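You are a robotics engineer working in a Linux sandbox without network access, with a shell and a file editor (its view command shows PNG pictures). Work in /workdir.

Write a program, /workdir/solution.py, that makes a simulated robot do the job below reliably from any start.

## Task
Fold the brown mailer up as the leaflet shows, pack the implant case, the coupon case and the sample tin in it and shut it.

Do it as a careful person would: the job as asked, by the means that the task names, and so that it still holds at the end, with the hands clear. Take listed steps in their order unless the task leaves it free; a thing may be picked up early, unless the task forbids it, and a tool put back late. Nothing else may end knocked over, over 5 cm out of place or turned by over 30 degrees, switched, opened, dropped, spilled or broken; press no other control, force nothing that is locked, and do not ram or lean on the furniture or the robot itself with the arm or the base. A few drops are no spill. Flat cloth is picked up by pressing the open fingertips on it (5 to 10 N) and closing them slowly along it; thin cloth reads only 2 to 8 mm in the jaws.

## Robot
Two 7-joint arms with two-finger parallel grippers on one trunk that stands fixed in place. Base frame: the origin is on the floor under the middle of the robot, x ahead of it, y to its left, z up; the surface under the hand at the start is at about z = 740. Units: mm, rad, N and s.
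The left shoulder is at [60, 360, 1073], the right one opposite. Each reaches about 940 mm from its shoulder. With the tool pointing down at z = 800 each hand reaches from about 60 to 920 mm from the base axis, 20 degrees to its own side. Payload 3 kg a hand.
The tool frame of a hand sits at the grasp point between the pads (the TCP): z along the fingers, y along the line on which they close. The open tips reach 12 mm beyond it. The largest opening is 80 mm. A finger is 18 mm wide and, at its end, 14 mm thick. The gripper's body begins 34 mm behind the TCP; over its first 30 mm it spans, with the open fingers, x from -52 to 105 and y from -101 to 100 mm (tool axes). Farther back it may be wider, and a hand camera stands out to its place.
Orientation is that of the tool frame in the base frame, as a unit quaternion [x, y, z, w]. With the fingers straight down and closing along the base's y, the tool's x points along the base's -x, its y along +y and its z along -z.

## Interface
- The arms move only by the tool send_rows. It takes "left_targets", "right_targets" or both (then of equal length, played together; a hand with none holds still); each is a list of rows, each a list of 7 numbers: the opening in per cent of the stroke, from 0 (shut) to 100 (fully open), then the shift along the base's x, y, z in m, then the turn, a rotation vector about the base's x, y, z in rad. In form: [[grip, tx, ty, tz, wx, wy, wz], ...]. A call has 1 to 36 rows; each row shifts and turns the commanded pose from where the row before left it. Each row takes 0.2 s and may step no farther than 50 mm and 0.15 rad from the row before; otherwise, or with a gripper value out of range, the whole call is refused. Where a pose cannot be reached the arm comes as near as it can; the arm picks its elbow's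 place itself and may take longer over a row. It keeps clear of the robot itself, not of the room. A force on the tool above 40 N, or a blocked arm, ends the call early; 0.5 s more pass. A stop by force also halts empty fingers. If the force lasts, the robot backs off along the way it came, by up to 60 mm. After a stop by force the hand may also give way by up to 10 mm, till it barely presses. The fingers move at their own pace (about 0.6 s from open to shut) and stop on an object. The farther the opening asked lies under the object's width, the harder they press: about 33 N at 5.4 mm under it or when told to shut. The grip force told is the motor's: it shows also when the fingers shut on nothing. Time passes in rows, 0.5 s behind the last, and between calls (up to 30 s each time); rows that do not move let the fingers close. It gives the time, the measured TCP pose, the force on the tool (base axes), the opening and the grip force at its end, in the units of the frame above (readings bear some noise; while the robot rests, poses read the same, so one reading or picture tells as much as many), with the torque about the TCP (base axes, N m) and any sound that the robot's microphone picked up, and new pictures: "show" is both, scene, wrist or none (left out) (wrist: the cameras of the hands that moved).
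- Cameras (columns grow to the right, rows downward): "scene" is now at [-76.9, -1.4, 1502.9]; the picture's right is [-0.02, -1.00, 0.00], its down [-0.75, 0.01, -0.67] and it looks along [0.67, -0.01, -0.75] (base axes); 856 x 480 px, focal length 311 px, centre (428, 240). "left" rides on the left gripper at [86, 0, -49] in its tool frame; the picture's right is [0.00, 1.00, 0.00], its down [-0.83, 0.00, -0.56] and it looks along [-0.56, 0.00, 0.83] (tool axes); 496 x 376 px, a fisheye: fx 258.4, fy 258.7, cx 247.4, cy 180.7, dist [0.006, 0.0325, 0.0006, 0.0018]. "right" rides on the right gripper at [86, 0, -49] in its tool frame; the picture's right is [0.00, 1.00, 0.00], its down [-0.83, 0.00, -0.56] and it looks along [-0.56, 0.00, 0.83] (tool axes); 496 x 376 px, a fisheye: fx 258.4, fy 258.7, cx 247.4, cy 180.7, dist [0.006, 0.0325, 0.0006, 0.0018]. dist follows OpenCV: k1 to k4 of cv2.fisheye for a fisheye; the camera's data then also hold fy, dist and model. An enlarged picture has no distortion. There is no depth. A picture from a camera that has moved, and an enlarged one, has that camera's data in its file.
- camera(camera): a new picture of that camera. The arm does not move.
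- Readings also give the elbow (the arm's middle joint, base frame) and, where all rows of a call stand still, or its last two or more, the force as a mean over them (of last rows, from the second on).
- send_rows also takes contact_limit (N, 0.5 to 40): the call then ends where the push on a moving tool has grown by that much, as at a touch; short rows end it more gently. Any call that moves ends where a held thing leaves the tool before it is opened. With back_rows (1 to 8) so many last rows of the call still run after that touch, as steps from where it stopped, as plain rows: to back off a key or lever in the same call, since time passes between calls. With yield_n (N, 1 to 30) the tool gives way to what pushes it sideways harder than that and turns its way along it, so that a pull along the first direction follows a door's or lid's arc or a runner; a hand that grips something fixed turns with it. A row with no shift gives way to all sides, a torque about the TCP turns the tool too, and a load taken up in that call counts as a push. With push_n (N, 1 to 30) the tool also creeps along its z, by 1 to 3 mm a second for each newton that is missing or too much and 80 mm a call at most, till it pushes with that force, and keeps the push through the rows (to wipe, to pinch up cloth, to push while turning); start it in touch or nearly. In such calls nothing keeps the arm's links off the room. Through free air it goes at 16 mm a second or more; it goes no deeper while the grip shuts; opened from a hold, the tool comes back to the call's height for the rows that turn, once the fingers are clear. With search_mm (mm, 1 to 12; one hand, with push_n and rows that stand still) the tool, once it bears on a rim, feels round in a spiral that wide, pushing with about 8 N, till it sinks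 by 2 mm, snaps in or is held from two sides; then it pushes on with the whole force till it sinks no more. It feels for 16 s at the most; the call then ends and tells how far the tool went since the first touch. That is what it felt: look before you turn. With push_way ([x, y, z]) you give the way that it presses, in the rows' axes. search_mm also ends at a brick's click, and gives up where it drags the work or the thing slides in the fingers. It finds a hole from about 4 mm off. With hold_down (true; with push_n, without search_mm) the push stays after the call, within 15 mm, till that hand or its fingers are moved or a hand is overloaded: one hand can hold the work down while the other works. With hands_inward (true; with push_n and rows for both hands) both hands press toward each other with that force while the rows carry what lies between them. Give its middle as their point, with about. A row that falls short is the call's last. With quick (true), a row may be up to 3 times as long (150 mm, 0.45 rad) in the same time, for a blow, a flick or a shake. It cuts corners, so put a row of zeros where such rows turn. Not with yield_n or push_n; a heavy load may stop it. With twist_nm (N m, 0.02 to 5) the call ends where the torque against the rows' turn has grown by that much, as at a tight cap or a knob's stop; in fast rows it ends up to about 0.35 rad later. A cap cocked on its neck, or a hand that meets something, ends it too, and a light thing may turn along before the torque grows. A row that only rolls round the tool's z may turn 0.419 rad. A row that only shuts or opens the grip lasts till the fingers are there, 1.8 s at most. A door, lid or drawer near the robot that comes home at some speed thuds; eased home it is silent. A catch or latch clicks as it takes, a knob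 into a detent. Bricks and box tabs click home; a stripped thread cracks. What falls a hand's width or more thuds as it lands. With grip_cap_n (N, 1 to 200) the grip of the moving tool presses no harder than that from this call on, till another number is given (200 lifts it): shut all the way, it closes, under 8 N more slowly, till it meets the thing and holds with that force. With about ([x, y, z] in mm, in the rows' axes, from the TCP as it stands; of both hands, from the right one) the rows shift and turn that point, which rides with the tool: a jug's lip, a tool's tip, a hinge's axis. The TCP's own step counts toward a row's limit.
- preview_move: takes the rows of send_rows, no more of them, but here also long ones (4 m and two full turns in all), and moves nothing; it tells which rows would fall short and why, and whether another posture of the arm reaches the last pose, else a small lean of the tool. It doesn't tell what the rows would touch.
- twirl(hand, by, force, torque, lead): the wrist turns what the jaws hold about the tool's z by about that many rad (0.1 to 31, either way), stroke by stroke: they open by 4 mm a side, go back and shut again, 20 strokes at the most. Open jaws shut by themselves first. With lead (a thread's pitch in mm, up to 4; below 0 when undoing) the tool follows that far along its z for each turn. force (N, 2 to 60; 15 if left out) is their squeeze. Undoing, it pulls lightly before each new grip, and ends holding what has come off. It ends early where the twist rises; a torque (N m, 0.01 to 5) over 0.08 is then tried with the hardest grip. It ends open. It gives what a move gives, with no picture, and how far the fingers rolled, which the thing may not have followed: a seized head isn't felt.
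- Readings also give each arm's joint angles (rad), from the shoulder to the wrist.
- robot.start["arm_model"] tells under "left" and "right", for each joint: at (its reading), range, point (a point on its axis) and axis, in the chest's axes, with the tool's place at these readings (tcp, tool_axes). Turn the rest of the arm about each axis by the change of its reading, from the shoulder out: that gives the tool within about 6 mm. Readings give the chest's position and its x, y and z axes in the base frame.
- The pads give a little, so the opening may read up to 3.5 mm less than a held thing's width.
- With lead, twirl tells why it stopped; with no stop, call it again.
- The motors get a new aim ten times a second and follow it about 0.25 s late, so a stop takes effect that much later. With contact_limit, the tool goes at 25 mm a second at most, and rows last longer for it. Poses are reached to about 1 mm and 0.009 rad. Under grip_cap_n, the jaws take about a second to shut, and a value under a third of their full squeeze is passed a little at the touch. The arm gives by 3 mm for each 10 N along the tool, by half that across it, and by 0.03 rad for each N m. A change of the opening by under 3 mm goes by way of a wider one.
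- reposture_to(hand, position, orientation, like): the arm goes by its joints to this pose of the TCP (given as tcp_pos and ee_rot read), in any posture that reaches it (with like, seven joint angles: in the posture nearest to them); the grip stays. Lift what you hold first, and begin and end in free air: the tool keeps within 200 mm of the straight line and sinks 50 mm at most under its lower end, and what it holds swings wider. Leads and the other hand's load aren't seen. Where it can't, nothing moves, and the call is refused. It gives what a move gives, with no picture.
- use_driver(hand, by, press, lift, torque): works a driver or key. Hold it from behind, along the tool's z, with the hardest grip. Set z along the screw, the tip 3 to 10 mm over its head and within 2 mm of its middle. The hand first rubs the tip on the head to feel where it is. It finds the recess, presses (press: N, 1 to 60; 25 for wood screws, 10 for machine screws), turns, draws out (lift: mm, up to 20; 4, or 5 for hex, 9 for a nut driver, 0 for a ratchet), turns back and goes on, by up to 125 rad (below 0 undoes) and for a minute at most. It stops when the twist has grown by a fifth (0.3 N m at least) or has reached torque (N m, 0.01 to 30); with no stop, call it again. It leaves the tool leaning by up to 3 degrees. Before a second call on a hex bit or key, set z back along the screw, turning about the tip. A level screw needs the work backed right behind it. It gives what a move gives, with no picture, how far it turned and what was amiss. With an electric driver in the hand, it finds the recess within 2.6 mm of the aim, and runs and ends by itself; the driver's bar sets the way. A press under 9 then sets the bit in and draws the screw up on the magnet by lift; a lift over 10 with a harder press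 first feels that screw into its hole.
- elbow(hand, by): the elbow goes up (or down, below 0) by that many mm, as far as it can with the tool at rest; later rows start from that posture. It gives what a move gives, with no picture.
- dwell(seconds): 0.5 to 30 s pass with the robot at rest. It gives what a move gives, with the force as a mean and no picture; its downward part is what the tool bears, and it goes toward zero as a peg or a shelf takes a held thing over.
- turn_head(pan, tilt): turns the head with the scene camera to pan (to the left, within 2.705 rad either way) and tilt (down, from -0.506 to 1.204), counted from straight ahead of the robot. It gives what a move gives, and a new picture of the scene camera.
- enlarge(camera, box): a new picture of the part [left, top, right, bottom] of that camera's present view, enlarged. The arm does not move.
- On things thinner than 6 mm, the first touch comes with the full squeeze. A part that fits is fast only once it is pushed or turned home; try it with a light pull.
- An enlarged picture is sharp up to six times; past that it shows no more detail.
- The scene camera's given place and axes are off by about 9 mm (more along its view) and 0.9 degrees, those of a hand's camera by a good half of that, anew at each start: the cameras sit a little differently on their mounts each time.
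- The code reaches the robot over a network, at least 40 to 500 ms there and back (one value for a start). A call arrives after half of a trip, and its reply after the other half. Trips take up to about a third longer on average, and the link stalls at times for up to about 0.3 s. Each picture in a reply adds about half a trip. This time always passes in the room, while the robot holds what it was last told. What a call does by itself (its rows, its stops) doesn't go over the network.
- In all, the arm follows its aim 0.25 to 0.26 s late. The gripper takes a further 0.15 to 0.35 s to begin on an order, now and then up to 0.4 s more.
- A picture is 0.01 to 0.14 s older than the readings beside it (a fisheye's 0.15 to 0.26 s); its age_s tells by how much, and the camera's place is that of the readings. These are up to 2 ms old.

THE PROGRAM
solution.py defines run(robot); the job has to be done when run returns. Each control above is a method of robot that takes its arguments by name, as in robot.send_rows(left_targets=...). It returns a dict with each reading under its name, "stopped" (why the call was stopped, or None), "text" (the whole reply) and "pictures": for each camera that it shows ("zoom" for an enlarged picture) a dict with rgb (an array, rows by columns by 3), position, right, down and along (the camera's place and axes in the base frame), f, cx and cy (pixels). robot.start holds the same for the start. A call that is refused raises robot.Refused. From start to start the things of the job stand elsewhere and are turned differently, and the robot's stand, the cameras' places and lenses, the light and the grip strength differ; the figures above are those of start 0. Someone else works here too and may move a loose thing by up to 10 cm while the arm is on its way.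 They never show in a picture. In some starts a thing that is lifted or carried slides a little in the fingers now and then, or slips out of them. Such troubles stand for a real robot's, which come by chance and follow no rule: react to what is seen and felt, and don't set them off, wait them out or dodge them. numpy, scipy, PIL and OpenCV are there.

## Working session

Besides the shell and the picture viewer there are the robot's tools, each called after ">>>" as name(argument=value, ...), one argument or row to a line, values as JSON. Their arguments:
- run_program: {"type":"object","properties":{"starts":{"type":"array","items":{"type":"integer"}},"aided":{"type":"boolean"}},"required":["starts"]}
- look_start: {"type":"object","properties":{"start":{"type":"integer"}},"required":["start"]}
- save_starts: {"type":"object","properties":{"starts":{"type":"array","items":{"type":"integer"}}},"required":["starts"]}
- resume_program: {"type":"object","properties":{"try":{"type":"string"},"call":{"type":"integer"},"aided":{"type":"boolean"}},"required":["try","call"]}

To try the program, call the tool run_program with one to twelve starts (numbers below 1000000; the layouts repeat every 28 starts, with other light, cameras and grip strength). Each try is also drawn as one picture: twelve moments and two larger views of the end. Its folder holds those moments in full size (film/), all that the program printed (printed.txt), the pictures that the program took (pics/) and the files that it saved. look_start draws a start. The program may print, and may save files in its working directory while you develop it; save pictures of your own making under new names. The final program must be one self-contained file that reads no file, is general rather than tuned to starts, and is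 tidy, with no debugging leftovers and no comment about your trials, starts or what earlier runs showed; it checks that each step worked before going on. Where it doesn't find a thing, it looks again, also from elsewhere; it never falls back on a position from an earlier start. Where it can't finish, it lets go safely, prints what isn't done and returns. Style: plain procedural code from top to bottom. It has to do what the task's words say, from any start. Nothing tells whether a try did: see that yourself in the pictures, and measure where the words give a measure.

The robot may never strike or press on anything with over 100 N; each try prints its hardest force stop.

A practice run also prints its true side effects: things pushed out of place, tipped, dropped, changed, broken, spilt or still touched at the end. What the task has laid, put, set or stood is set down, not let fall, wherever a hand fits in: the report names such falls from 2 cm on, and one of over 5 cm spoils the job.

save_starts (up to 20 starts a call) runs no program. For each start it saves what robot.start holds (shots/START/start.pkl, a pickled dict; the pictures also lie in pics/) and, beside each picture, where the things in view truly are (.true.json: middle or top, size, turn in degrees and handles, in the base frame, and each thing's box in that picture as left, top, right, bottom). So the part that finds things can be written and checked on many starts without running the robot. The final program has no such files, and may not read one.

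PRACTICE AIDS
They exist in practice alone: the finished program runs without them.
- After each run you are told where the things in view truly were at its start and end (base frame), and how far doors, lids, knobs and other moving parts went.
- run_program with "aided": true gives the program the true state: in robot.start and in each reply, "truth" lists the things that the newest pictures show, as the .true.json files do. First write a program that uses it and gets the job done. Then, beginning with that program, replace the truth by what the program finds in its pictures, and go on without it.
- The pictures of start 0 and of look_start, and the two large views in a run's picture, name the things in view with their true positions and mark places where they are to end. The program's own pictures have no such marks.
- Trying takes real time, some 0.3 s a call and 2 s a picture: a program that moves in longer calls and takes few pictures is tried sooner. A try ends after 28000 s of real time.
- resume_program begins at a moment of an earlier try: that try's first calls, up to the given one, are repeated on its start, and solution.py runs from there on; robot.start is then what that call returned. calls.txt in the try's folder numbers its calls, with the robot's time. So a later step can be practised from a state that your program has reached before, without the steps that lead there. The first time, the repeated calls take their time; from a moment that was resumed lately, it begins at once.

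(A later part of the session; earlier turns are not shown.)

>>> run_program(
  starts=[24,25,26,27,70,71,76,77,78,140,141,144],
)

```text
start 24: the program ran to its end; ended at 986 s after 461 calls; force stops 1, the hardest at 40 N; side effects: none; picture: runs/122_start24/film.png
truly, at the start (base frame, mm): brown mailer middle [367.0, 105.0, 741.0], turned -116.0 degrees; implant case middle [513.0, 382.0, 749.0], turned -152.0 degrees; brown mailer inside top [371.0, 104.0, 743.0], turned -116.0 degrees; coupon case middle [598.0, -246.0, 748.0], turned -105.0 degrees; sample tin middle [476.0, -192.0, 749.0], turned -133.0 degrees; brown mailer left inner wall middle [456.0, 288.0, 741.0], turned to -0.0 degrees (shut 90.0, open 0.0); brown mailer left wall top middle [440.0, 255.0, 741.0], turned to -0.0 degrees (shut 90.0, open 0.0); brown mailer left back ear middle [493.0, 170.0, 741.0], turned to 0.0 degrees (shut 90.0, open 0.0); brown mailer left outer wall middle [423.0, 220.0, 741.0], turned to -0.0 degrees (shut 90.0, open 0.0); brown mailer left lid wing middle [567.0, 128.0, 741.0], turned to 0.0 degrees (shut 90.0, open 0.0); brown mailer left front ear middle [340.0, 244.0, 741.0], turned to -0.0 degrees (shut 90.0, open 0.0); brown mailer right lid wing middle [473.0, -65.0, 741.0], turned to 0.0 degrees (shut 90.0, open 0.0); brown mailer back wall middle [445.0, 68.0, 741.0], turned to -0.0 degrees (shut 90.0, open 0.0); brown mailer lid middle [521.0, 31.0, 741.0], turned to -0.0 degrees (shut 90.0, open 0.0); brown mailer tuck flap middle [593.0, -4.0, 741.0], turned to -0.0 degrees (shut 90.0, open 0.0); brown mailer right back ear middle [394.0, -33.0, 741.0], turned to 0.0 degrees (shut 90.0, open 0.0)
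truly, at the end (base frame, mm): brown mailer middle [471.0, 8.0, 741.0], turned -95.0 degrees; brown mailer left wall top middle [479.0, 98.0, 810.0], turned to 93.7 degrees (shut 90.0, open 0.0); brown mailer right wall top middle [464.0, -82.0, 810.0], turned to 94.5 degrees (shut 90.0, open 0.0); brown mailer left front ear middle [450.0, 100.0, 775.0], turned to 89.5 degrees (shut 90.0, open 0.0); brown mailer left outer wall middle [479.0, 101.0, 776.0], turned to 89.6 degrees (shut 90.0, open 0.0); brown mailer left lid wing middle [479.0, 90.0, 787.0], turned to 89.1 degrees (shut 90.0, open 0.0); brown mailer left inner wall middle [478.0, 94.0, 776.0], turned to 85.7 degrees (shut 90.0, open 0.0); brown mailer right outer wall middle [464.0, -85.0, 776.0], turned to 89.6 degrees (shut 90.0, open 0.0); brown mailer right front ear middle [435.0, -79.0, 775.0], turned to 89.5 degrees (shut 90.0, open 0.0); brown mailer right inner wall middle [464.0, -78.0, 776.0], turned to 84.9 degrees (shut 90.0, open 0.0); brown mailer right lid wing middle [466.0, -68.0, 787.0], turned to 103.2 degrees (shut 90.0, open 0.0); brown mailer lid middle [472.0, 8.0, 812.0], turned to 87.7 degrees (shut 90.0, open 0.0); brown mailer tuck flap middle [423.0, 12.0, 782.0], turned to 91.9 degrees (shut 90.0, open 0.0); brown mailer front wall middle [420.0, 12.0, 776.0], turned to 89.7 degrees (shut 90.0, open 0.0)
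truly, parts that move: brown mailer left inner wall turns from 90 (shut) to 0 (open) degrees: -0 at the start, -0 to 110 on the way, 85.7 at the end; brown mailer left wall top turns from 90 (shut) to 0 (open) degrees: -0 at the start, -0.5 to 98.6 on the way, 93.7 at the end; brown mailer left back ear turns from 90 (shut) to 0 (open) degrees: 0 at the start, -3.7 to 142 on the way, 89.5 at the end; brown mailer left outer wall turns from 90 (shut) to 0 (open) degrees: -0 at the start, -0.8 to 90.4 on the way, 89.6 at the end; brown mailer left lid wing turns from 90 (shut) to 0 (open) degrees: 0 at the start, -1.3 to 108.8 on the way, 89.1 at the end; brown mailer left front ear turns from 90 (shut) to 0 (open) degrees: -0 at the start, -34.2 to 172 on the way, 89.5 at the end; brown mailer right lid wing turns from 90 (shut) to 0 (open) degrees: 0 at the start, -0.3 to 172 on the way, 103.2 at the end; brown mailer back wall turns from 90 (shut) to 0 (open) degrees: -0 at the start, -2.5 to 138.7 on the way, 90.6 at the end
The mailer is folded, packed and shut.

start 25: the program ran to its end; ended at 1043 s after 476 calls; force stops 0; side effects: none; picture: runs/122_start25/film.png
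truly, at the start (base frame, mm): brown mailer middle [629.0, 65.0, 741.0], turned 43.0 degrees; implant case middle [476.0, 420.0, 749.0], turned -83.0 degrees; brown mailer inside top [626.0, 68.0, 743.0], turned 43.0 degrees; coupon case middle [442.0, -249.0, 748.0], turned -42.0 degrees; sample tin middle [766.0, -122.0, 749.0], turned -175.0 degrees; brown mailer right lid wing middle [593.0, 263.0, 741.0], turned to 0.0 degrees (shut 90.0, open 0.0); brown mailer left inner wall middle [480.0, -72.0, 741.0], turned to -0.0 degrees (shut 90.0, open 0.0); brown mailer left wall top middle [507.0, -47.0, 741.0], turned to -0.0 degrees (shut 90.0, open 0.0); brown mailer right back ear middle [655.0, 204.0, 741.0], turned to 0.0 degrees (shut 90.0, open 0.0); brown mailer left front ear middle [604.0, -73.0, 741.0], turned to -0.0 degrees (shut 90.0, open 0.0); brown mailer left outer wall middle [535.0, -22.0, 741.0], turned to -0.0 degrees (shut 90.0, open 0.0); brown mailer lid middle [513.0, 190.0, 741.0], turned to -0.0 degrees (shut 90.0, open 0.0); brown mailer tuck flap middle [459.0, 250.0, 741.0], turned to -0.0 degrees (shut 90.0, open 0.0); brown mailer back wall middle [571.0, 129.0, 741.0], turned to -0.0 degrees (shut 90.0, open 0.0); brown mailer right outer wall middle [723.0, 152.0, 741.0], turned to -0.0 degrees (shut 90.0, open 0.0); brown mailer right wall top middle [751.0, 178.0, 741.0], turned to -0.0 degrees (shut 90.0, open 0.0)
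truly, at the end (base frame, mm): brown mailer middle [497.0, 7.0, 741.0], turned -95.0 degrees; brown mailer left wall top middle [506.0, 97.0, 810.0], turned to 93.4 degrees (shut 90.0, open 0.0); brown mailer right wall top middle [489.0, -82.0, 810.0], turned to 94.7 degrees (shut 90.0, open 0.0); brown mailer left outer wall middle [506.0, 101.0, 776.0], turned to 89.6 degrees (shut 90.0, open 0.0); brown mailer left inner wall middle [506.0, 93.0, 776.0], turned to 86.0 degrees (shut 90.0, open 0.0); brown mailer left lid wing middle [512.0, 89.0, 785.0], turned to 89.1 degrees (shut 90.0, open 0.0); brown mailer right outer wall middle [488.0, -86.0, 776.0], turned to 89.6 degrees (shut 90.0, open 0.0); brown mailer right front ear middle [461.0, -80.0, 774.0], turned to 89.5 degrees (shut 90.0, open 0.0); brown mailer right inner wall middle [489.0, -79.0, 776.0], turned to 84.7 degrees (shut 90.0, open 0.0); brown mailer right lid wing middle [496.0, -69.0, 786.0], turned to 103.2 degrees (shut 90.0, open 0.0); brown mailer lid middle [503.0, 7.0, 810.0], turned to 93.6 degrees (shut 90.0, open 0.0); brown mailer tuck flap middle [451.0, 12.0, 779.0], turned to 85.8 degrees (shut 90.0, open 0.0); brown mailer front wall middle [447.0, 12.0, 776.0], turned to 91.1 degrees (shut 90.0, open 0.0)
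truly, parts that move: brown mailer right lid wing turns from 90 (shut) to 0 (open) degrees: 0 at the start, 0 to 172 on the way, 103.2 at the end; brown mailer left inner wall turns from 90 (shut) to 0 (open) degrees: -0 at the start, -0 to 110.9 on the way, 86 at the end; brown mailer left wall top turns from 90 (shut) to 0 (open) degrees: -0 at the start, -0.5 to 98.2 on the way, 93.4 at the end; brown mailer right back ear turns from 90 (shut) to 0 (open) degrees: 0 at the start, -2 to 139 on the way, 89.4 at the end; brown mailer left front ear turns from 90 (shut) to 0 (open) degrees: -0 at the start, -31.7 to 172 on the way, 89.5 at the end; brown mailer left outer wall turns from 90 (shut) to 0 (open) degrees: -0 at the start, -1.8 to 90.4 on the way, 89.6 at the end; brown mailer lid turns from 90 (shut) to 0 (open) degrees: -0 at the start, -101 to 93.6 on the way, 93.6 at the end; brown mailer tuck flap turns from 90 (shut) to 0 (open) degrees: -0 at the start, -0 to 110.3 on the way, 85.8 at the end
The mailer is folded, packed and shut.

start 26: the program ran to its end; ended at 919 s after 452 calls; force stops 1, the hardest at 40 N; side effects: none; picture: runs/122_start26/film.png
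truly, at the start (base frame, mm): brown mailer middle [514.0, -42.0, 741.0], turned -107.0 degrees; implant case middle [455.0, 358.0, 749.0], turned 177.0 degrees; brown mailer inside top [518.0, -43.0, 743.0], turned -107.0 degrees; coupon case middle [518.0, -286.0, 748.0], turned 49.0 degrees; sample tin middle [640.0, -313.0, 749.0], turned -146.0 degrees; brown mailer left inner wall middle [572.0, 152.0, 741.0], turned to -0.0 degrees (shut 90.0, open 0.0); brown mailer left wall top middle [562.0, 117.0, 741.0], turned to -0.0 degrees (shut 90.0, open 0.0); brown mailer left outer wall middle [551.0, 80.0, 741.0], turned to -0.0 degrees (shut 90.0, open 0.0); brown mailer left front ear middle [466.0, 90.0, 741.0], turned to -0.0 degrees (shut 90.0, open 0.0); brown mailer left back ear middle [627.0, 41.0, 741.0], turned to 0.0 degrees (shut 90.0, open 0.0); brown mailer right inner wall middle [456.0, -236.0, 741.0], turned to -0.0 degrees (shut 90.0, open 0.0); brown mailer right lid wing middle [646.0, -194.0, 741.0], turned to 0.0 degrees (shut 90.0, open 0.0); brown mailer right back ear middle [562.0, -174.0, 741.0], turned to 0.0 degrees (shut 90.0, open 0.0); brown mailer right wall top middle [466.0, -201.0, 741.0], turned to -0.0 degrees (shut 90.0, open 0.0); brown mailer left lid wing middle [708.0, 12.0, 741.0], turned to 0.0 degrees (shut 90.0, open 0.0); brown mailer right outer wall middle [477.0, -165.0, 741.0], turned to -0.0 degrees (shut 90.0, open 0.0)
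truly, at the end (base frame, mm): brown mailer middle [497.0, 6.0, 741.0], turned -95.0 degrees; brown mailer left wall top middle [505.0, 96.0, 810.0], turned to 93.6 degrees (shut 90.0, open 0.0); brown mailer right wall top middle [490.0, -84.0, 810.0], turned to 94.6 degrees (shut 90.0, open 0.0); brown mailer left front ear middle [477.0, 98.0, 774.0], turned to 89.5 degrees (shut 90.0, open 0.0); brown mailer left outer wall middle [505.0, 99.0, 776.0], turned to 89.6 degrees (shut 90.0, open 0.0); brown mailer left lid wing middle [509.0, 87.0, 786.0], turned to 89.1 degrees (shut 90.0, open 0.0); brown mailer left inner wall middle [505.0, 92.0, 776.0], turned to 85.8 degrees (shut 90.0, open 0.0); brown mailer right outer wall middle [490.0, -88.0, 776.0], turned to 89.6 degrees (shut 90.0, open 0.0); brown mailer right front ear middle [462.0, -82.0, 774.0], turned to 89.5 degrees (shut 90.0, open 0.0); brown mailer right inner wall middle [490.0, -80.0, 776.0], turned to 84.8 degrees (shut 90.0, open 0.0); brown mailer right lid wing middle [495.0, -71.0, 787.0], turned to 103.2 degrees (shut 90.0, open 0.0); brown mailer lid middle [502.0, 5.0, 812.0], turned to 91.0 degrees (shut 90.0, open 0.0); brown mailer tuck flap middle [451.0, 10.0, 782.0], turned to 88.5 degrees (shut 90.0, open 0.0); brown mailer front wall middle [447.0, 10.0, 776.0], turned to 91.0 degrees (shut 90.0, open 0.0)
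truly, parts that move: brown mailer left inner wall turns from 90 (shut) to 0 (open) degrees: -0 at the start, -0 to 110.3 on the way, 85.8 at the end; brown mailer left wall top turns from 90 (shut) to 0 (open) degrees: -0 at the start, -0.5 to 97.8 on the way, 93.6 at the end; brown mailer left outer wall turns from 90 (shut) to 0 (open) degrees: -0 at the start, -1.6 to 90.4 on the way, 89.6 at the end; brown mailer left front ear turns from 90 (shut) to 0 (open) degrees: -0 at the start, -31.3 to 172 on the way, 89.5 at the end; brown mailer left back ear turns from 90 (shut) to 0 (open) degrees: 0 at the start, -1.8 to 137.5 on the way, 89.4 at the end; brown mailer right inner wall turns from 90 (shut) to 0 (open) degrees: -0 at the start, -0 to 110.1 on the way, 84.8 at the end; brown mailer right lid wing turns from 90 (shut) to 0 (open) degrees: 0 at the start, -0.1 to 172 on the way, 103.2 at the end; brown mailer right back ear turns from 90 (shut) to 0 (open) degrees: 0 at the start, -2.5 to 141 on the way, 89.4 at the end
The mailer is folded, packed and shut.

start 27: the program ran to its end; ended at 1019 s after 484 calls; force stops 0; side effects: none; picture: runs/122_start27/film.png
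truly, at the start (base frame, mm): brown mailer middle [495.0, 146.0, 741.0], turned -64.0 degrees; implant case middle [538.0, 523.0, 749.0], turned 122.0 degrees; brown mailer inside top [498.0, 148.0, 743.0], turned -64.0 degrees; coupon case middle [491.0, -199.0, 748.0], turned -127.0 degrees; sample tin middle [595.0, -216.0, 749.0], turned 45.0 degrees; brown mailer left back ear middle [520.0, 285.0, 741.0], turned to 0.0 degrees (shut 90.0, open 0.0); brown mailer left wall top middle [421.0, 295.0, 741.0], turned to -0.0 degrees (shut 90.0, open 0.0); brown mailer left outer wall middle [438.0, 261.0, 741.0], turned to -0.0 degrees (shut 90.0, open 0.0); brown mailer left inner wall middle [405.0, 328.0, 741.0], turned to -0.0 degrees (shut 90.0, open 0.0); brown mailer left lid wing middle [599.0, 318.0, 741.0], turned to 0.0 degrees (shut 90.0, open 0.0); brown mailer back wall middle [572.0, 185.0, 741.0], turned to -0.0 degrees (shut 90.0, open 0.0); brown mailer left front ear middle [369.0, 210.0, 741.0], turned to -0.0 degrees (shut 90.0, open 0.0); brown mailer lid middle [648.0, 222.0, 741.0], turned to -0.0 degrees (shut 90.0, open 0.0); brown mailer right front ear middle [469.0, 8.0, 741.0], turned to -0.0 degrees (shut 90.0, open 0.0); brown mailer front wall middle [418.0, 108.0, 741.0], turned to 0.0 degrees (shut 90.0, open 0.0); brown mailer tuck flap middle [720.0, 258.0, 741.0], turned to -0.0 degrees (shut 90.0, open 0.0)
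truly, at the end (base frame, mm): brown mailer middle [503.0, 2.0, 741.0], turned -93.0 degrees; brown mailer left wall top middle [508.0, 92.0, 810.0], turned to 93.9 degrees (shut 90.0, open 0.0); brown mailer right wall top middle [498.0, -88.0, 810.0], turned to 94.4 degrees (shut 90.0, open 0.0); brown mailer left front ear middle [480.0, 94.0, 774.0], turned to 89.5 degrees (shut 90.0, open 0.0); brown mailer left outer wall middle [508.0, 96.0, 776.0], turned to 89.6 degrees (shut 90.0, open 0.0); brown mailer right outer wall middle [497.0, -91.0, 776.0], turned to 89.6 degrees (shut 90.0, open 0.0); brown mailer right front ear middle [469.0, -86.0, 774.0], turned to 89.5 degrees (shut 90.0, open 0.0); brown mailer left lid wing middle [512.0, 84.0, 786.0], turned to 89.1 degrees (shut 90.0, open 0.0); brown mailer left inner wall middle [508.0, 88.0, 776.0], turned to 85.5 degrees (shut 90.0, open 0.0); brown mailer right inner wall middle [498.0, -84.0, 776.0], turned to 85.0 degrees (shut 90.0, open 0.0); brown mailer right lid wing middle [503.0, -74.0, 786.0], turned to 103.2 degrees (shut 90.0, open 0.0); brown mailer lid middle [507.0, 2.0, 811.0], turned to 91.8 degrees (shut 90.0, open 0.0)
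truly, parts that move: brown mailer left back ear turns from 90 (shut) to 0 (open) degrees: 0 at the start, -2.1 to 142.2 on the way, 89.4 at the end; brown mailer left wall top turns from 90 (shut) to 0 (open) degrees: -0 at the start, -0.5 to 98.2 on the way, 93.9 at the end; brown mailer left outer wall turns from 90 (shut) to 0 (open) degrees: -0 at the start, -1 to 90.4 on the way, 89.6 at the end; brown mailer left inner wall turns from 90 (shut) to 0 (open) degrees: -0 at the start, -0 to 109.4 on the way, 85.5 at the end; brown mailer left lid wing turns from 90 (shut) to 0 (open) degrees: 0 at the start, -2.1 to 103 on the way, 89.1 at the end; brown mailer back wall turns from 90 (shut) to 0 (open) degrees: -0 at the start, -1.7 to 137.3 on the way, 87.6 at the end; brown mailer left front ear turns from 90 (shut) to 0 (open) degrees: -0 at the start, -33.1 to 172 on the way, 89.5 at the end; brown mailer lid turns from 90 (shut) to 0 (open) degrees: -0 at the start, -101.8 to 91.8 on the way, 91.8 at the end
The mailer is folded, packed and shut.

start 70: the program ran to its end; ended at 850 s after 412 calls; force stops 0; side effects: none; picture: runs/122_start70/film.png
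truly, at the start (base frame, mm): brown mailer middle [587.0, 42.0, 741.0], turned -120.0 degrees; implant case middle [548.0, 445.0, 749.0], turned -176.0 degrees; brown mailer inside top [591.0, 40.0, 743.0], turned -120.0 degrees; coupon case middle [675.0, -370.0, 748.0], turned -68.0 degrees; sample tin middle [691.0, -259.0, 749.0], turned 29.0 degrees; brown mailer left front ear middle [570.0, 181.0, 741.0], turned to -0.0 degrees (shut 90.0, open 0.0); brown mailer front wall middle [513.0, 84.0, 741.0], turned to 0.0 degrees (shut 90.0, open 0.0); brown mailer left outer wall middle [651.0, 153.0, 741.0], turned to -0.0 degrees (shut 90.0, open 0.0); brown mailer left wall top middle [670.0, 186.0, 741.0], turned to -0.0 degrees (shut 90.0, open 0.0); brown mailer left inner wall middle [688.0, 218.0, 741.0], turned to -0.0 degrees (shut 90.0, open 0.0); brown mailer right inner wall middle [487.0, -135.0, 741.0], turned to -0.0 degrees (shut 90.0, open 0.0); brown mailer right wall top middle [505.0, -103.0, 741.0], turned to -0.0 degrees (shut 90.0, open 0.0); brown mailer right back ear middle [605.0, -98.0, 741.0], turned to 0.0 degrees (shut 90.0, open 0.0); brown mailer right outer wall middle [524.0, -70.0, 741.0], turned to -0.0 degrees (shut 90.0, open 0.0); brown mailer right lid wing middle [682.0, -136.0, 741.0], turned to 0.0 degrees (shut 90.0, open 0.0); brown mailer right front ear middle [458.0, -14.0, 741.0], turned to -0.0 degrees (shut 90.0, open 0.0)
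truly, at the end (base frame, mm): brown mailer middle [511.0, 13.0, 741.0], turned -95.0 degrees; brown mailer left wall top middle [520.0, 103.0, 810.0], turned to 93.2 degrees (shut 90.0, open 0.0); brown mailer left front ear middle [492.0, 105.0, 774.0], turned to 89.5 degrees (shut 90.0, open 0.0); brown mailer left outer wall middle [520.0, 106.0, 776.0], turned to 89.6 degrees (shut 90.0, open 0.0); brown mailer right wall top middle [503.0, -77.0, 810.0], turned to 94.6 degrees (shut 90.0, open 0.0); brown mailer left lid wing middle [523.0, 95.0, 786.0], turned to 89.1 degrees (shut 90.0, open 0.0); brown mailer left inner wall middle [520.0, 99.0, 776.0], turned to 86.2 degrees (shut 90.0, open 0.0); brown mailer right outer wall middle [503.0, -80.0, 776.0], turned to 89.6 degrees (shut 90.0, open 0.0); brown mailer right front ear middle [475.0, -74.0, 774.0], turned to 89.5 degrees (shut 90.0, open 0.0); brown mailer right inner wall middle [503.0, -73.0, 776.0], turned to 84.8 degrees (shut 90.0, open 0.0); brown mailer right lid wing middle [508.0, -63.0, 787.0], turned to 103.2 degrees (shut 90.0, open 0.0); brown mailer lid middle [515.0, 13.0, 811.0], turned to 90.4 degrees (shut 90.0, open 0.0); brown mailer tuck flap middle [464.0, 17.0, 781.0], turned to 89.2 degrees (shut 90.0, open 0.0); brown mailer front wall middle [461.0, 18.0, 776.0], turned to 90.8 degrees (shut 90.0, open 0.0)
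truly, parts that move: brown mailer left front ear turns from 90 (shut) to 0 (open) degrees: -0 at the start, -27.4 to 172 on the way, 89.5 at the end; brown mailer front wall turns from 90 (shut) to 0 (open) degrees: 0 at the start, -5.6 to 148.7 on the way, 90.8 at the end; brown mailer left outer wall turns from 90 (shut) to 0 (open) degrees: -0 at the start, -2.1 to 90.4 on the way, 89.6 at the end; brown mailer left wall top turns from 90 (shut) to 0 (open) degrees: -0 at the start, -0.4 to 97.9 on the way, 93.2 at the end; brown mailer left inner wall turns from 90 (shut) to 0 (open) degrees: -0 at the start, -0 to 109.7 on the way, 86.2 at the end; brown mailer right inner wall turns from 90 (shut) to 0 (open) degrees: -0 at the start, -0 to 108.9 on the way, 84.8 at the end; brown mailer right wall top turns from 90 (shut) to 0 (open) degrees: -0 at the start, -0.5 to 98.7 on the way, 94.6 at the end; brown mailer right back ear turns from 90 (shut) to 0 (open) degrees: 0 at the start, -2.1 to 137.8 on the way, 89.4 at the end
The mailer is folded, packed and shut.

start 71: the program ran to its end; ended at 1028 s after 471 calls; force stops 0; side effects: none; picture: runs/122_start71/film.png
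truly, at the start (base frame, mm): brown mailer middle [595.0, 55.0, 741.0], turned 111.0 degrees; implant case middle [649.0, 331.0, 749.0], turned 44.0 degrees; brown mailer inside top [592.0, 53.0, 743.0], turned 111.0 degrees; coupon case middle [487.0, -258.0, 748.0], turned -10.0 degrees; sample tin middle [592.0, -224.0, 749.0], turned 104.0 degrees; brown mailer right wall top middle [535.0, 209.0, 741.0], turned to -0.0 degrees (shut 90.0, open 0.0); brown mailer right inner wall middle [522.0, 244.0, 741.0], turned to -0.0 degrees (shut 90.0, open 0.0); brown mailer right outer wall middle [549.0, 174.0, 741.0], turned to -0.0 degrees (shut 90.0, open 0.0); brown mailer right back ear middle [476.0, 129.0, 741.0], turned to 0.0 degrees (shut 90.0, open 0.0); brown mailer right front ear middle [633.0, 190.0, 741.0], turned to -0.0 degrees (shut 90.0, open 0.0); brown mailer left inner wall middle [669.0, -134.0, 741.0], turned to -0.0 degrees (shut 90.0, open 0.0); brown mailer left back ear middle [558.0, -81.0, 741.0], turned to 0.0 degrees (shut 90.0, open 0.0); brown mailer left lid wing middle [476.0, -107.0, 741.0], turned to 0.0 degrees (shut 90.0, open 0.0); brown mailer left wall top middle [656.0, -100.0, 741.0], turned to -0.0 degrees (shut 90.0, open 0.0); brown mailer right lid wing middle [398.0, 93.0, 741.0], turned to 0.0 degrees (shut 90.0, open 0.0); brown mailer back wall middle [515.0, 24.0, 741.0], turned to -0.0 degrees (shut 90.0, open 0.0)
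truly, at the end (base frame, mm): brown mailer middle [507.0, 2.0, 741.0], turned -93.0 degrees; brown mailer left wall top middle [512.0, 92.0, 810.0], turned to 93.5 degrees (shut 90.0, open 0.0); brown mailer right wall top middle [503.0, -88.0, 810.0], turned to 94.2 degrees (shut 90.0, open 0.0); brown mailer left front ear middle [483.0, 93.0, 774.0], turned to 89.5 degrees (shut 90.0, open 0.0); brown mailer left outer wall middle [512.0, 95.0, 776.0], turned to 89.6 degrees (shut 90.0, open 0.0); brown mailer right outer wall middle [503.0, -92.0, 776.0], turned to 89.6 degrees (shut 90.0, open 0.0); brown mailer right front ear middle [475.0, -87.0, 774.0], turned to 89.5 degrees (shut 90.0, open 0.0); brown mailer left lid wing middle [514.0, 84.0, 785.0], turned to 89.1 degrees (shut 90.0, open 0.0); brown mailer left inner wall middle [512.0, 88.0, 776.0], turned to 85.9 degrees (shut 90.0, open 0.0); brown mailer right inner wall middle [503.0, -85.0, 776.0], turned to 85.2 degrees (shut 90.0, open 0.0); brown mailer right lid wing middle [506.0, -74.0, 786.0], turned to 103.2 degrees (shut 90.0, open 0.0); brown mailer lid middle [509.0, 2.0, 811.0], turned to 89.8 degrees (shut 90.0, open 0.0)
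truly, parts that move: brown mailer right wall top turns from 90 (shut) to 0 (open) degrees: -0 at the start, -0.5 to 99.1 on the way, 94.2 at the end; brown mailer right inner wall turns from 90 (shut) to 0 (open) degrees: -0 at the start, -0 to 109.4 on the way, 85.2 at the end; brown mailer right outer wall turns from 90 (shut) to 0 (open) degrees: -0 at the start, -2.1 to 90.4 on the way, 89.6 at the end; brown mailer right back ear turns from 90 (shut) to 0 (open) degrees: 0 at the start, -4.5 to 141.4 on the way, 89.5 at the end; brown mailer right front ear turns from 90 (shut) to 0 (open) degrees: -0 at the start, -31.8 to 172 on the way, 89.5 at the end; brown mailer left inner wall turns from 90 (shut) to 0 (open) degrees: -0 at the start, -0 to 109.8 on the way, 85.9 at the end; brown mailer left back ear turns from 90 (shut) to 0 (open) degrees: 0 at the start, -3.6 to 142.7 on the way, 89.5 at the end; brown mailer left lid wing turns from 90 (shut) to 0 (open) degrees: 0 at the start, -1.4 to 102 on the way, 89.1 at the end
Trying to pack the sample tin: a move was stopped (stopped in row 9 (right hand): the held thing left the tool; the commanded pose is now the measured one).
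The mailer is folded, packed and shut.

start 76: the program ran to its end; ended at 1108 s after 516 calls; force stops 0; side effects: none; picture: runs/122_start76/film.png
truly, at the start (base frame, mm): brown mailer middle [416.0, 60.0, 741.0], turned -75.0 degrees; implant case middle [304.0, 331.0, 749.0], turned -92.0 degrees; brown mailer inside top [420.0, 61.0, 743.0], turned -75.0 degrees; coupon case middle [280.0, -122.0, 748.0], turned -6.0 degrees; sample tin middle [597.0, -169.0, 749.0], turned -73.0 degrees; brown mailer left back ear middle [469.0, 191.0, 741.0], turned to 0.0 degrees (shut 90.0, open 0.0); brown mailer left lid wing middle [552.0, 208.0, 741.0], turned to 0.0 degrees (shut 90.0, open 0.0); brown mailer left outer wall middle [383.0, 184.0, 741.0], turned to -0.0 degrees (shut 90.0, open 0.0); brown mailer left wall top middle [373.0, 220.0, 741.0], turned to -0.0 degrees (shut 90.0, open 0.0); brown mailer left inner wall middle [364.0, 256.0, 741.0], turned to -0.0 degrees (shut 90.0, open 0.0); brown mailer back wall middle [500.0, 83.0, 741.0], turned to -0.0 degrees (shut 90.0, open 0.0); brown mailer lid middle [581.0, 104.0, 741.0], turned to -0.0 degrees (shut 90.0, open 0.0); brown mailer left front ear middle [306.0, 147.0, 741.0], turned to -0.0 degrees (shut 90.0, open 0.0); brown mailer tuck flap middle [659.0, 125.0, 741.0], turned to -0.0 degrees (shut 90.0, open 0.0); brown mailer front wall middle [334.0, 38.0, 741.0], turned to 0.0 degrees (shut 90.0, open 0.0); brown mailer right back ear middle [527.0, -27.0, 741.0], turned to 0.0 degrees (shut 90.0, open 0.0)
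truly, at the end (base frame, mm): brown mailer middle [463.0, 6.0, 741.0], turned -94.0 degrees; brown mailer left wall top middle [469.0, 96.0, 810.0], turned to 94.0 degrees (shut 90.0, open 0.0); brown mailer right wall top middle [458.0, -84.0, 810.0], turned to 94.4 degrees (shut 90.0, open 0.0); brown mailer left outer wall middle [469.0, 99.0, 776.0], turned to 89.6 degrees (shut 90.0, open 0.0); brown mailer left front ear middle [441.0, 97.0, 774.0], turned to 89.5 degrees (shut 90.0, open 0.0); brown mailer left lid wing middle [471.0, 88.0, 786.0], turned to 89.1 degrees (shut 90.0, open 0.0); brown mailer left inner wall middle [469.0, 92.0, 776.0], turned to 85.4 degrees (shut 90.0, open 0.0); brown mailer right outer wall middle [457.0, -88.0, 776.0], turned to 89.6 degrees (shut 90.0, open 0.0); brown mailer right front ear middle [429.0, -82.0, 774.0], turned to 89.5 degrees (shut 90.0, open 0.0); brown mailer right inner wall middle [458.0, -81.0, 776.0], turned to 85.0 degrees (shut 90.0, open 0.0); brown mailer right lid wing middle [462.0, -71.0, 787.0], turned to 103.2 degrees (shut 90.0, open 0.0); brown mailer lid middle [466.0, 6.0, 812.0], turned to 89.7 degrees (shut 90.0, open 0.0); brown mailer tuck flap middle [416.0, 9.0, 782.0], turned to 89.8 degrees (shut 90.0, open 0.0)
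truly, parts that move: brown mailer left back ear turns from 90 (shut) to 0 (open) degrees: 0 at the start, -3.5 to 140.8 on the way, 89.4 at the end; brown mailer left lid wing turns from 90 (shut) to 0 (open) degrees: 0 at the start, -1.7 to 109.9 on the way, 89.1 at the end; brown mailer left outer wall turns from 90 (shut) to 0 (open) degrees: -0 at the start, -0.3 to 90.4 on the way, 89.6 at the end; brown mailer left wall top turns from 90 (shut) to 0 (open) degrees: -0 at the start, -0.5 to 99.2 on the way, 94 at the end; brown mailer left inner wall turns from 90 (shut) to 0 (open) degrees: -0 at the start, -0 to 111.3 on the way, 85.4 at the end; brown mailer back wall turns from 90 (shut) to 0 (open) degrees: -0 at the start, -1.9 to 138.8 on the way, 88.7 at the end; brown mailer lid turns from 90 (shut) to 0 (open) degrees: -0 at the start, -102.3 to 89.8 on the way, 89.7 at the end; brown mailer left front ear turns from 90 (shut) to 0 (open) degrees: -0 at the start, -30.5 to 172 on the way, 89.5 at the end
Trying to slide the blank to the table's edge: a move was stopped (stopped in row 4 (right hand): the held thing left the tool; the commanded pose is now the measured one).
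Trying to pack the implant case: a move was stopped (stopped in row 10 (left hand): the held thing left the tool; the commanded pose is now the measured one).
The mailer is folded, packed and shut.

start 77: the program ran to its end; ended at 963 s after 430 calls; force stops 0; side effects: none; picture: runs/122_start77/film.png
truly, at the start (base frame, mm): brown mailer middle [420.0, 29.0, 741.0], turned -59.0 degrees; implant case middle [378.0, 452.0, 749.0], turned 107.0 degrees; brown mailer inside top [423.0, 31.0, 743.0], turned -59.0 degrees; coupon case middle [539.0, -261.0, 748.0], turned 140.0 degrees; sample tin middle [413.0, -189.0, 749.0], turned 175.0 degrees; brown mailer right inner wall middle [524.0, -145.0, 741.0], turned to -0.0 degrees (shut 90.0, open 0.0); brown mailer right wall top middle [505.0, -113.0, 741.0], turned to -0.0 degrees (shut 90.0, open 0.0); brown mailer left lid wing middle [511.0, 209.0, 741.0], turned to 0.0 degrees (shut 90.0, open 0.0); brown mailer right outer wall middle [486.0, -81.0, 741.0], turned to -0.0 degrees (shut 90.0, open 0.0); brown mailer tuck flap middle [635.0, 158.0, 741.0], turned to -0.0 degrees (shut 90.0, open 0.0); brown mailer lid middle [566.0, 117.0, 741.0], turned to -0.0 degrees (shut 90.0, open 0.0); brown mailer left back ear middle [435.0, 169.0, 741.0], turned to 0.0 degrees (shut 90.0, open 0.0); brown mailer right back ear middle [550.0, -24.0, 741.0], turned to 0.0 degrees (shut 90.0, open 0.0); brown mailer right front ear middle [405.0, -111.0, 741.0], turned to -0.0 degrees (shut 90.0, open 0.0); brown mailer back wall middle [494.0, 74.0, 741.0], turned to -0.0 degrees (shut 90.0, open 0.0); brown mailer right lid wing middle [621.0, 24.0, 741.0], turned to 0.0 degrees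 (shut 90.0, open 0.0)
truly, at the end (base frame, mm): brown mailer middle [472.0, 2.0, 741.0], turned -92.0 degrees; brown mailer left wall top middle [475.0, 92.0, 810.0], turned to 93.9 degrees (shut 90.0, open 0.0); brown mailer right wall top middle [468.0, -88.0, 810.0], turned to 94.2 degrees (shut 90.0, open 0.0); brown mailer left outer wall middle [476.0, 95.0, 776.0], turned to 89.6 degrees (shut 90.0, open 0.0); brown mailer left front ear middle [447.0, 93.0, 774.0], turned to 89.5 degrees (shut 90.0, open 0.0); brown mailer right outer wall middle [468.0, -92.0, 776.0], turned to 89.6 degrees (shut 90.0, open 0.0); brown mailer left lid wing middle [480.0, 84.0, 786.0], turned to 89.1 degrees (shut 90.0, open 0.0); brown mailer right front ear middle [440.0, -87.0, 774.0], turned to 89.5 degrees (shut 90.0, open 0.0); brown mailer left inner wall middle [475.0, 88.0, 776.0], turned to 85.5 degrees (shut 90.0, open 0.0); brown mailer right inner wall middle [468.0, -84.0, 776.0], turned to 85.1 degrees (shut 90.0, open 0.0); brown mailer right lid wing middle [473.0, -74.0, 787.0], turned to 103.2 degrees (shut 90.0, open 0.0); brown mailer lid middle [476.0, 2.0, 812.0], turned to 91.0 degrees (shut 90.0, open 0.0)
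truly, parts that move: brown mailer right inner wall turns from 90 (shut) to 0 (open) degrees: -0 at the start, -0 to 111 on the way, 85.1 at the end; brown mailer right wall top turns from 90 (shut) to 0 (open) degrees: -0 at the start, -0.5 to 99.3 on the way, 94.2 at the end; brown mailer left lid wing turns from 90 (shut) to 0 (open) degrees: 0 at the start, -1.1 to 106 on the way, 89.1 at the end; brown mailer right outer wall turns from 90 (shut) to 0 (open) degrees: -0 at the start, -2.5 to 90.4 on the way, 89.6 at the end; brown mailer tuck flap turns from 90 (shut) to 0 (open) degrees: -0 at the start, -0 to 110.5 on the way, 88.5 at the end; brown mailer lid turns from 90 (shut) to 0 (open) degrees: -0 at the start, -103.3 to 91 on the way, 91 at the end; brown mailer left back ear turns from 90 (shut) to 0 (open) degrees: 0 at the start, -5.2 to 143.5 on the way, 89.4 at the end; brown mailer right back ear turns from 90 (shut) to 0 (open) degrees: 0 at the start, -5.8 to 143.7 on the way, 89.4 at the end
The mailer is folded, packed and shut.

start 78: the program ran to its end; ended at 1099 s after 471 calls; force stops 0; side effects: none; picture: runs/122_start78/film.png
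truly, at the start (base frame, mm): brown mailer middle [450.0, 318.0, 741.0], turned -134.0 degrees; implant case middle [456.0, 551.0, 749.0], turned -63.0 degrees; brown mailer inside top [453.0, 315.0, 743.0], turned -134.0 degrees; coupon case middle [379.0, -153.0, 748.0], turned 118.0 degrees; sample tin middle [489.0, -56.0, 749.0], turned -89.0 degrees; brown mailer right lid wing middle [497.0, 122.0, 741.0], turned to 0.0 degrees (shut 90.0, open 0.0); brown mailer right back ear middle [432.0, 178.0, 741.0], turned to 0.0 degrees (shut 90.0, open 0.0); brown mailer left front ear middle [468.0, 457.0, 741.0], turned to -0.0 degrees (shut 90.0, open 0.0); brown mailer lid middle [572.0, 199.0, 741.0], turned to -0.0 degrees (shut 90.0, open 0.0); brown mailer tuck flap middle [630.0, 142.0, 741.0], turned to -0.0 degrees (shut 90.0, open 0.0); brown mailer back wall middle [512.0, 258.0, 741.0], turned to -0.0 degrees (shut 90.0, open 0.0); brown mailer right wall top middle [334.0, 199.0, 741.0], turned to -0.0 degrees (shut 90.0, open 0.0); brown mailer front wall middle [389.0, 378.0, 741.0], turned to 0.0 degrees (shut 90.0, open 0.0); brown mailer right outer wall middle [361.0, 226.0, 741.0], turned to -0.0 degrees (shut 90.0, open 0.0); brown mailer right inner wall middle [308.0, 173.0, 741.0], turned to -0.0 degrees (shut 90.0, open 0.0); brown mailer left outer wall middle [540.0, 409.0, 741.0], turned to -0.0 degrees (shut 90.0, open 0.0)
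truly, at the end (base frame, mm): brown mailer middle [469.0, 10.0, 741.0], turned -93.0 degrees; brown mailer left wall top middle [473.0, 100.0, 810.0], turned to 93.5 degrees (shut 90.0, open 0.0); brown mailer right wall top middle [465.0, -81.0, 810.0], turned to 94.2 degrees (shut 90.0, open 0.0); brown mailer left outer wall middle [473.0, 103.0, 776.0], turned to 89.6 degrees (shut 90.0, open 0.0); brown mailer left front ear middle [445.0, 101.0, 774.0], turned to 89.5 degrees (shut 90.0, open 0.0); brown mailer left lid wing middle [476.0, 92.0, 785.0], turned to 89.1 degrees (shut 90.0, open 0.0); brown mailer left inner wall middle [473.0, 96.0, 776.0], turned to 85.9 degrees (shut 90.0, open 0.0); brown mailer right outer wall middle [465.0, -84.0, 776.0], turned to 89.6 degrees (shut 90.0, open 0.0); brown mailer right front ear middle [437.0, -79.0, 774.0], turned to 89.5 degrees (shut 90.0, open 0.0); brown mailer right inner wall middle [465.0, -77.0, 776.0], turned to 85.1 degrees (shut 90.0, open 0.0); brown mailer right lid wing middle [468.0, -67.0, 786.0], turned to 103.2 degrees (shut 90.0, open 0.0); brown mailer lid middle [471.0, 9.0, 811.0], turned to 90.5 degrees (shut 90.0, open 0.0); brown mailer tuck flap middle [421.0, 12.0, 780.0], turned to 89.1 degrees (shut 90.0, open 0.0); brown mailer front wall middle [418.0, 12.0, 776.0], turned to 90.9 degrees (shut 90.0, open 0.0)
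truly, parts that move: brown mailer right lid wing turns from 90 (shut) to 0 (open) degrees: 0 at the start, -0.2 to 172 on the way, 103.2 at the end; brown mailer right back ear turns from 90 (shut) to 0 (open) degrees: 0 at the start, -3.4 to 140.6 on the way, 89.4 at the end; brown mailer left front ear turns from 90 (shut) to 0 (open) degrees: -0 at the start, -30.8 to 172 on the way, 89.5 at the end; brown mailer lid turns from 90 (shut) to 0 (open) degrees: -0 at the start, -101.6 to 90.5 on the way, 90.5 at the end; brown mailer tuck flap turns from 90 (shut) to 0 (open) degrees: -0 at the start, -0 to 114.1 on the way, 89.1 at the end; brown mailer back wall turns from 90 (shut) to 0 (open) degrees: -0 at the start, -1.9 to 137.8 on the way, 89.4 at the end; brown mailer right wall top turns from 90 (shut) to 0 (open) degrees: -0 at the start, -0.5 to 98.8 on the way, 94.2 at the end; brown mailer front wall turns from 90 (shut) to 0 (open) degrees: 0 at the start, -5 to 149.9 on the way, 90.9 at the end
The mailer is folded, packed and shut.

start 140: the program ran to its end; ended at 1026 s after 447 calls; force stops 0; side effects: none; picture: runs/122_start140/film.png
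truly, at the start (base frame, mm): brown mailer middle [606.0, -51.0, 741.0], turned -137.0 degrees; implant case middle [514.0, 335.0, 749.0], turned -148.0 degrees; brown mailer inside top [608.0, -54.0, 743.0], turned -137.0 degrees; coupon case middle [526.0, -368.0, 748.0], turned -28.0 degrees; sample tin middle [550.0, -275.0, 749.0], turned -90.0 degrees; brown mailer left front ear middle [631.0, 87.0, 741.0], turned to -0.0 degrees (shut 90.0, open 0.0); brown mailer front wall middle [547.0, 11.0, 741.0], turned to 0.0 degrees (shut 90.0, open 0.0); brown mailer right inner wall middle [457.0, -189.0, 741.0], turned to -0.0 degrees (shut 90.0, open 0.0); brown mailer right wall top middle [484.0, -164.0, 741.0], turned to -0.0 degrees (shut 90.0, open 0.0); brown mailer right back ear middle [580.0, -190.0, 741.0], turned to 0.0 degrees (shut 90.0, open 0.0); brown mailer right outer wall middle [512.0, -138.0, 741.0], turned to -0.0 degrees (shut 90.0, open 0.0); brown mailer left outer wall middle [699.0, 36.0, 741.0], turned to -0.0 degrees (shut 90.0, open 0.0); brown mailer left wall top middle [727.0, 61.0, 741.0], turned to -0.0 degrees (shut 90.0, open 0.0); brown mailer right lid wing middle [642.0, -249.0, 741.0], turned to 0.0 degrees (shut 90.0, open 0.0); brown mailer left inner wall middle [754.0, 86.0, 741.0], turned to -0.0 degrees (shut 90.0, open 0.0); brown mailer right front ear middle [465.0, -66.0, 741.0], turned to -0.0 degrees (shut 90.0, open 0.0)
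truly, at the end (base frame, mm): brown mailer middle [506.0, 4.0, 741.0], turned -95.0 degrees; brown mailer left wall top middle [514.0, 94.0, 810.0], turned to 93.7 degrees (shut 90.0, open 0.0); brown mailer right wall top middle [499.0, -86.0, 810.0], turned to 94.6 degrees (shut 90.0, open 0.0); brown mailer left front ear middle [486.0, 96.0, 774.0], turned to 89.5 degrees (shut 90.0, open 0.0); brown mailer left outer wall middle [514.0, 97.0, 776.0], turned to 89.6 degrees (shut 90.0, open 0.0); brown mailer right outer wall middle [499.0, -89.0, 776.0], turned to 89.6 degrees (shut 90.0, open 0.0); brown mailer left lid wing middle [518.0, 85.0, 787.0], turned to 89.1 degrees (shut 90.0, open 0.0); brown mailer right front ear middle [471.0, -84.0, 774.0], turned to 89.5 degrees (shut 90.0, open 0.0); brown mailer left inner wall middle [514.0, 90.0, 776.0], turned to 85.7 degrees (shut 90.0, open 0.0); brown mailer right inner wall middle [499.0, -82.0, 776.0], turned to 84.8 degrees (shut 90.0, open 0.0); brown mailer right lid wing middle [505.0, -73.0, 787.0], turned to 103.2 degrees (shut 90.0, open 0.0); brown mailer lid middle [511.0, 3.0, 812.0], turned to 90.9 degrees (shut 90.0, open 0.0); brown mailer tuck flap middle [460.0, 8.0, 783.0], turned to 88.5 degrees (shut 90.0, open 0.0)
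truly, parts that move: brown mailer left front ear turns from 90 (shut) to 0 (open) degrees: -0 at the start, -31 to 172 on the way, 89.5 at the end; brown mailer front wall turns from 90 (shut) to 0 (open) degrees: 0 at the start, -5 to 150 on the way, 91.1 at the end; brown mailer right inner wall turns from 90 (shut) to 0 (open) degrees: -0 at the start, -0 to 109.1 on the way, 84.8 at the end; brown mailer right wall top turns from 90 (shut) to 0 (open) degrees: -0 at the start, -0.5 to 99.1 on the way, 94.6 at the end; brown mailer right back ear turns from 90 (shut) to 0 (open) degrees: 0 at the start, -3.8 to 142.2 on the way, 89.4 at the end; brown mailer right outer wall turns from 90 (shut) to 0 (open) degrees: -0 at the start, -0.4 to 90.4 on the way, 89.6 at the end; brown mailer left outer wall turns from 90 (shut) to 0 (open) degrees: -0 at the start, -2 to 90.4 on the way, 89.6 at the end; brown mailer left wall top turns from 90 (shut) to 0 (open) degrees: -0 at the start, -0.5 to 98.6 on the way, 93.7 at the end
The mailer is folded, packed and shut.

start 141: the program ran to its end; ended at 989 s after 489 calls; force stops 0; side effects: none; picture: runs/122_start141/film.png
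truly, at the start (base frame, mm): brown mailer middle [415.0, 44.0, 741.0], turned -87.0 degrees; implant case middle [334.0, 316.0, 749.0], turned 72.0 degrees; brown mailer inside top [419.0, 45.0, 743.0], turned -87.0 degrees; coupon case middle [433.0, -270.0, 748.0], turned 51.0 degrees; sample tin middle [537.0, -147.0, 749.0], turned -161.0 degrees; brown mailer left lid wing middle [579.0, 160.0, 741.0], turned to 0.0 degrees (shut 90.0, open 0.0); brown mailer left back ear middle [494.0, 161.0, 741.0], turned to 0.0 degrees (shut 90.0, open 0.0); brown mailer left inner wall middle [405.0, 247.0, 741.0], turned to -0.0 degrees (shut 90.0, open 0.0); brown mailer left wall top middle [407.0, 210.0, 741.0], turned to -0.0 degrees (shut 90.0, open 0.0); brown mailer right inner wall middle [425.0, -158.0, 741.0], turned to -0.0 degrees (shut 90.0, open 0.0); brown mailer left outer wall middle [409.0, 172.0, 741.0], turned to -0.0 degrees (shut 90.0, open 0.0); brown mailer right lid wing middle [590.0, -54.0, 741.0], turned to 0.0 degrees (shut 90.0, open 0.0); brown mailer right back ear middle [505.0, -64.0, 741.0], turned to 0.0 degrees (shut 90.0, open 0.0); brown mailer right wall top middle [424.0, -121.0, 741.0], turned to -0.0 degrees (shut 90.0, open 0.0); brown mailer lid middle [585.0, 53.0, 741.0], turned to -0.0 degrees (shut 90.0, open 0.0); brown mailer right outer wall middle [422.0, -83.0, 741.0], turned to -0.0 degrees (shut 90.0, open 0.0)
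truly, at the end (base frame, mm): brown mailer middle [477.0, 13.0, 741.0], turned -97.0 degrees; brown mailer left wall top middle [488.0, 103.0, 810.0], turned to 93.5 degrees (shut 90.0, open 0.0); brown mailer left front ear middle [459.0, 106.0, 775.0], turned to 89.5 degrees (shut 90.0, open 0.0); brown mailer left outer wall middle [488.0, 106.0, 776.0], turned to 89.6 degrees (shut 90.0, open 0.0); brown mailer left lid wing middle [487.0, 95.0, 786.0], turned to 89.1 degrees (shut 90.0, open 0.0); brown mailer right wall top middle [467.0, -76.0, 810.0], turned to 94.7 degrees (shut 90.0, open 0.0); brown mailer left inner wall middle [488.0, 99.0, 776.0], turned to 85.9 degrees (shut 90.0, open 0.0); brown mailer right outer wall middle [466.0, -79.0, 776.0], turned to 89.6 degrees (shut 90.0, open 0.0); brown mailer right front ear middle [438.0, -73.0, 775.0], turned to 89.5 degrees (shut 90.0, open 0.0); brown mailer right inner wall middle [467.0, -72.0, 776.0], turned to 84.7 degrees (shut 90.0, open 0.0); brown mailer right lid wing middle [469.0, -62.0, 787.0], turned to 103.2 degrees (shut 90.0, open 0.0); brown mailer lid middle [478.0, 13.0, 812.0], turned to 87.5 degrees (shut 90.0, open 0.0); brown mailer tuck flap middle [429.0, 19.0, 782.0], turned to 92.1 degrees (shut 90.0, open 0.0); brown mailer front wall middle [426.0, 20.0, 776.0], turned to 89.3 degrees (shut 90.0, open 0.0)
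truly, parts that move: brown mailer left lid wing turns from 90 (shut) to 0 (open) degrees: 0 at the start, -1.5 to 103.6 on the way, 89.1 at the end; brown mailer left back ear turns from 90 (shut) to 0 (open) degrees: 0 at the start, -2.3 to 141.5 on the way, 89.5 at the end; brown mailer left inner wall turns from 90 (shut) to 0 (open) degrees: -0 at the start, -0 to 109.8 on the way, 85.9 at the end; brown mailer left wall top turns from 90 (shut) to 0 (open) degrees: -0 at the start, -0.5 to 99 on the way, 93.5 at the end; brown mailer right inner wall turns from 90 (shut) to 0 (open) degrees: -0 at the start, -0 to 109.8 on the way, 84.7 at the end; brown mailer left outer wall turns from 90 (shut) to 0 (open) degrees: -0 at the start, -2 to 90.3 on the way, 89.6 at the end; brown mailer right lid wing turns from 90 (shut) to 0 (open) degrees: 0 at the start, -0.1 to 172 on the way, 103.2 at the end; brown mailer right back ear turns from 90 (shut) to 0 (open) degrees: 0 at the start, -3 to 142.2 on the way, 89.5 at the end
Trying to pack the implant case: a move was stopped (stopped in row 15 (left hand): the held thing left the tool; the commanded pose is now the measured one).
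The mailer is folded, packed and shut.

start 144: the program ran to its end; ended at 994 s after 472 calls; force stops 0; side effects: none; picture: runs/122_start144/film.png
truly, at the start (base frame, mm): brown mailer middle [414.0, 40.0, 741.0], turned -64.0 degrees; implant case middle [417.0, 318.0, 749.0], turned -158.0 degrees; brown mailer inside top [418.0, 41.0, 743.0], turned -64.0 degrees; coupon case middle [356.0, -285.0, 748.0], turned 89.0 degrees; sample tin middle [401.0, -400.0, 749.0], turned -127.0 degrees; brown mailer left back ear middle [441.0, 178.0, 741.0], turned to 0.0 degrees (shut 90.0, open 0.0); brown mailer left lid wing middle [521.0, 210.0, 741.0], turned to 0.0 degrees (shut 90.0, open 0.0); brown mailer back wall middle [492.0, 77.0, 741.0], turned to -0.0 degrees (shut 90.0, open 0.0); brown mailer lid middle [568.0, 113.0, 741.0], turned to -0.0 degrees (shut 90.0, open 0.0); brown mailer left outer wall middle [359.0, 155.0, 741.0], turned to -0.0 degrees (shut 90.0, open 0.0); brown mailer right inner wall middle [502.0, -143.0, 741.0], turned to -0.0 degrees (shut 90.0, open 0.0); brown mailer tuck flap middle [640.0, 148.0, 741.0], turned to -0.0 degrees (shut 90.0, open 0.0); brown mailer left wall top middle [342.0, 189.0, 741.0], turned to -0.0 degrees (shut 90.0, open 0.0); brown mailer right lid wing middle [614.0, 16.0, 741.0], turned to 0.0 degrees (shut 90.0, open 0.0); brown mailer right back ear middle [539.0, -25.0, 741.0], turned to 0.0 degrees (shut 90.0, open 0.0); brown mailer left inner wall middle [326.0, 222.0, 741.0], turned to -0.0 degrees (shut 90.0, open 0.0)
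truly, at the end (base frame, mm): brown mailer middle [468.0, 11.0, 741.0], turned -93.0 degrees; brown mailer left wall top middle [472.0, 101.0, 810.0], turned to 93.2 degrees (shut 90.0, open 0.0); brown mailer left outer wall middle [472.0, 105.0, 776.0], turned to 89.6 degrees (shut 90.0, open 0.0); brown mailer left front ear middle [443.0, 103.0, 775.0], turned to 89.5 degrees (shut 90.0, open 0.0); brown mailer right wall top middle [464.0, -79.0, 810.0], turned to 94.3 degrees (shut 90.0, open 0.0); brown mailer left lid wing middle [472.0, 94.0, 787.0], turned to 89.1 degrees (shut 90.0, open 0.0); brown mailer left inner wall middle [471.0, 98.0, 776.0], turned to 86.2 degrees (shut 90.0, open 0.0); brown mailer right outer wall middle [463.0, -82.0, 776.0], turned to 89.6 degrees (shut 90.0, open 0.0); brown mailer right front ear middle [435.0, -77.0, 775.0], turned to 89.5 degrees (shut 90.0, open 0.0); brown mailer right inner wall middle [464.0, -75.0, 776.0], turned to 85.1 degrees (shut 90.0, open 0.0); brown mailer right lid wing middle [465.0, -65.0, 787.0], turned to 103.2 degrees (shut 90.0, open 0.0); brown mailer lid middle [469.0, 11.0, 812.0], turned to 88.0 degrees (shut 90.0, open 0.0); brown mailer tuck flap middle [419.0, 13.0, 782.0], turned to 91.6 degrees (shut 90.0, open 0.0); brown mailer front wall middle [416.0, 14.0, 776.0], turned to 90.0 degrees (shut 90.0, open 0.0)
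truly, parts that move: brown mailer left back ear turns from 90 (shut) to 0 (open) degrees: 0 at the start, -1.9 to 141 on the way, 89.5 at the end; brown mailer left lid wing turns from 90 (shut) to 0 (open) degrees: 0 at the start, -2.3 to 104.8 on the way, 89.1 at the end; brown mailer back wall turns from 90 (shut) to 0 (open) degrees: -0 at the start, -1.7 to 137.2 on the way, 90.3 at the end; brown mailer lid turns from 90 (shut) to 0 (open) degrees: -0 at the start, -103.3 to 88.1 on the way, 88 at the end; brown mailer left outer wall turns from 90 (shut) to 0 (open) degrees: -0 at the start, -1.4 to 90.4 on the way, 89.6 at the end; brown mailer right inner wall turns from 90 (shut) to 0 (open) degrees: -0 at the start, -0 to 109.8 on the way, 85.1 at the end; brown mailer tuck flap turns from 90 (shut) to 0 (open) degrees: -0 at the start, -0 to 113 on the way, 91.6 at the end; brown mailer left wall top turns from 90 (shut) to 0 (open) degrees: -0 at the start, -0.5 to 99 on the way, 93.2 at the end
Trying to pack the implant case: a move was stopped (stopped in row 10 (left hand): the held thing left the tool; the commanded pose is now the measured one).
The mailer is folded, packed and shut.
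```

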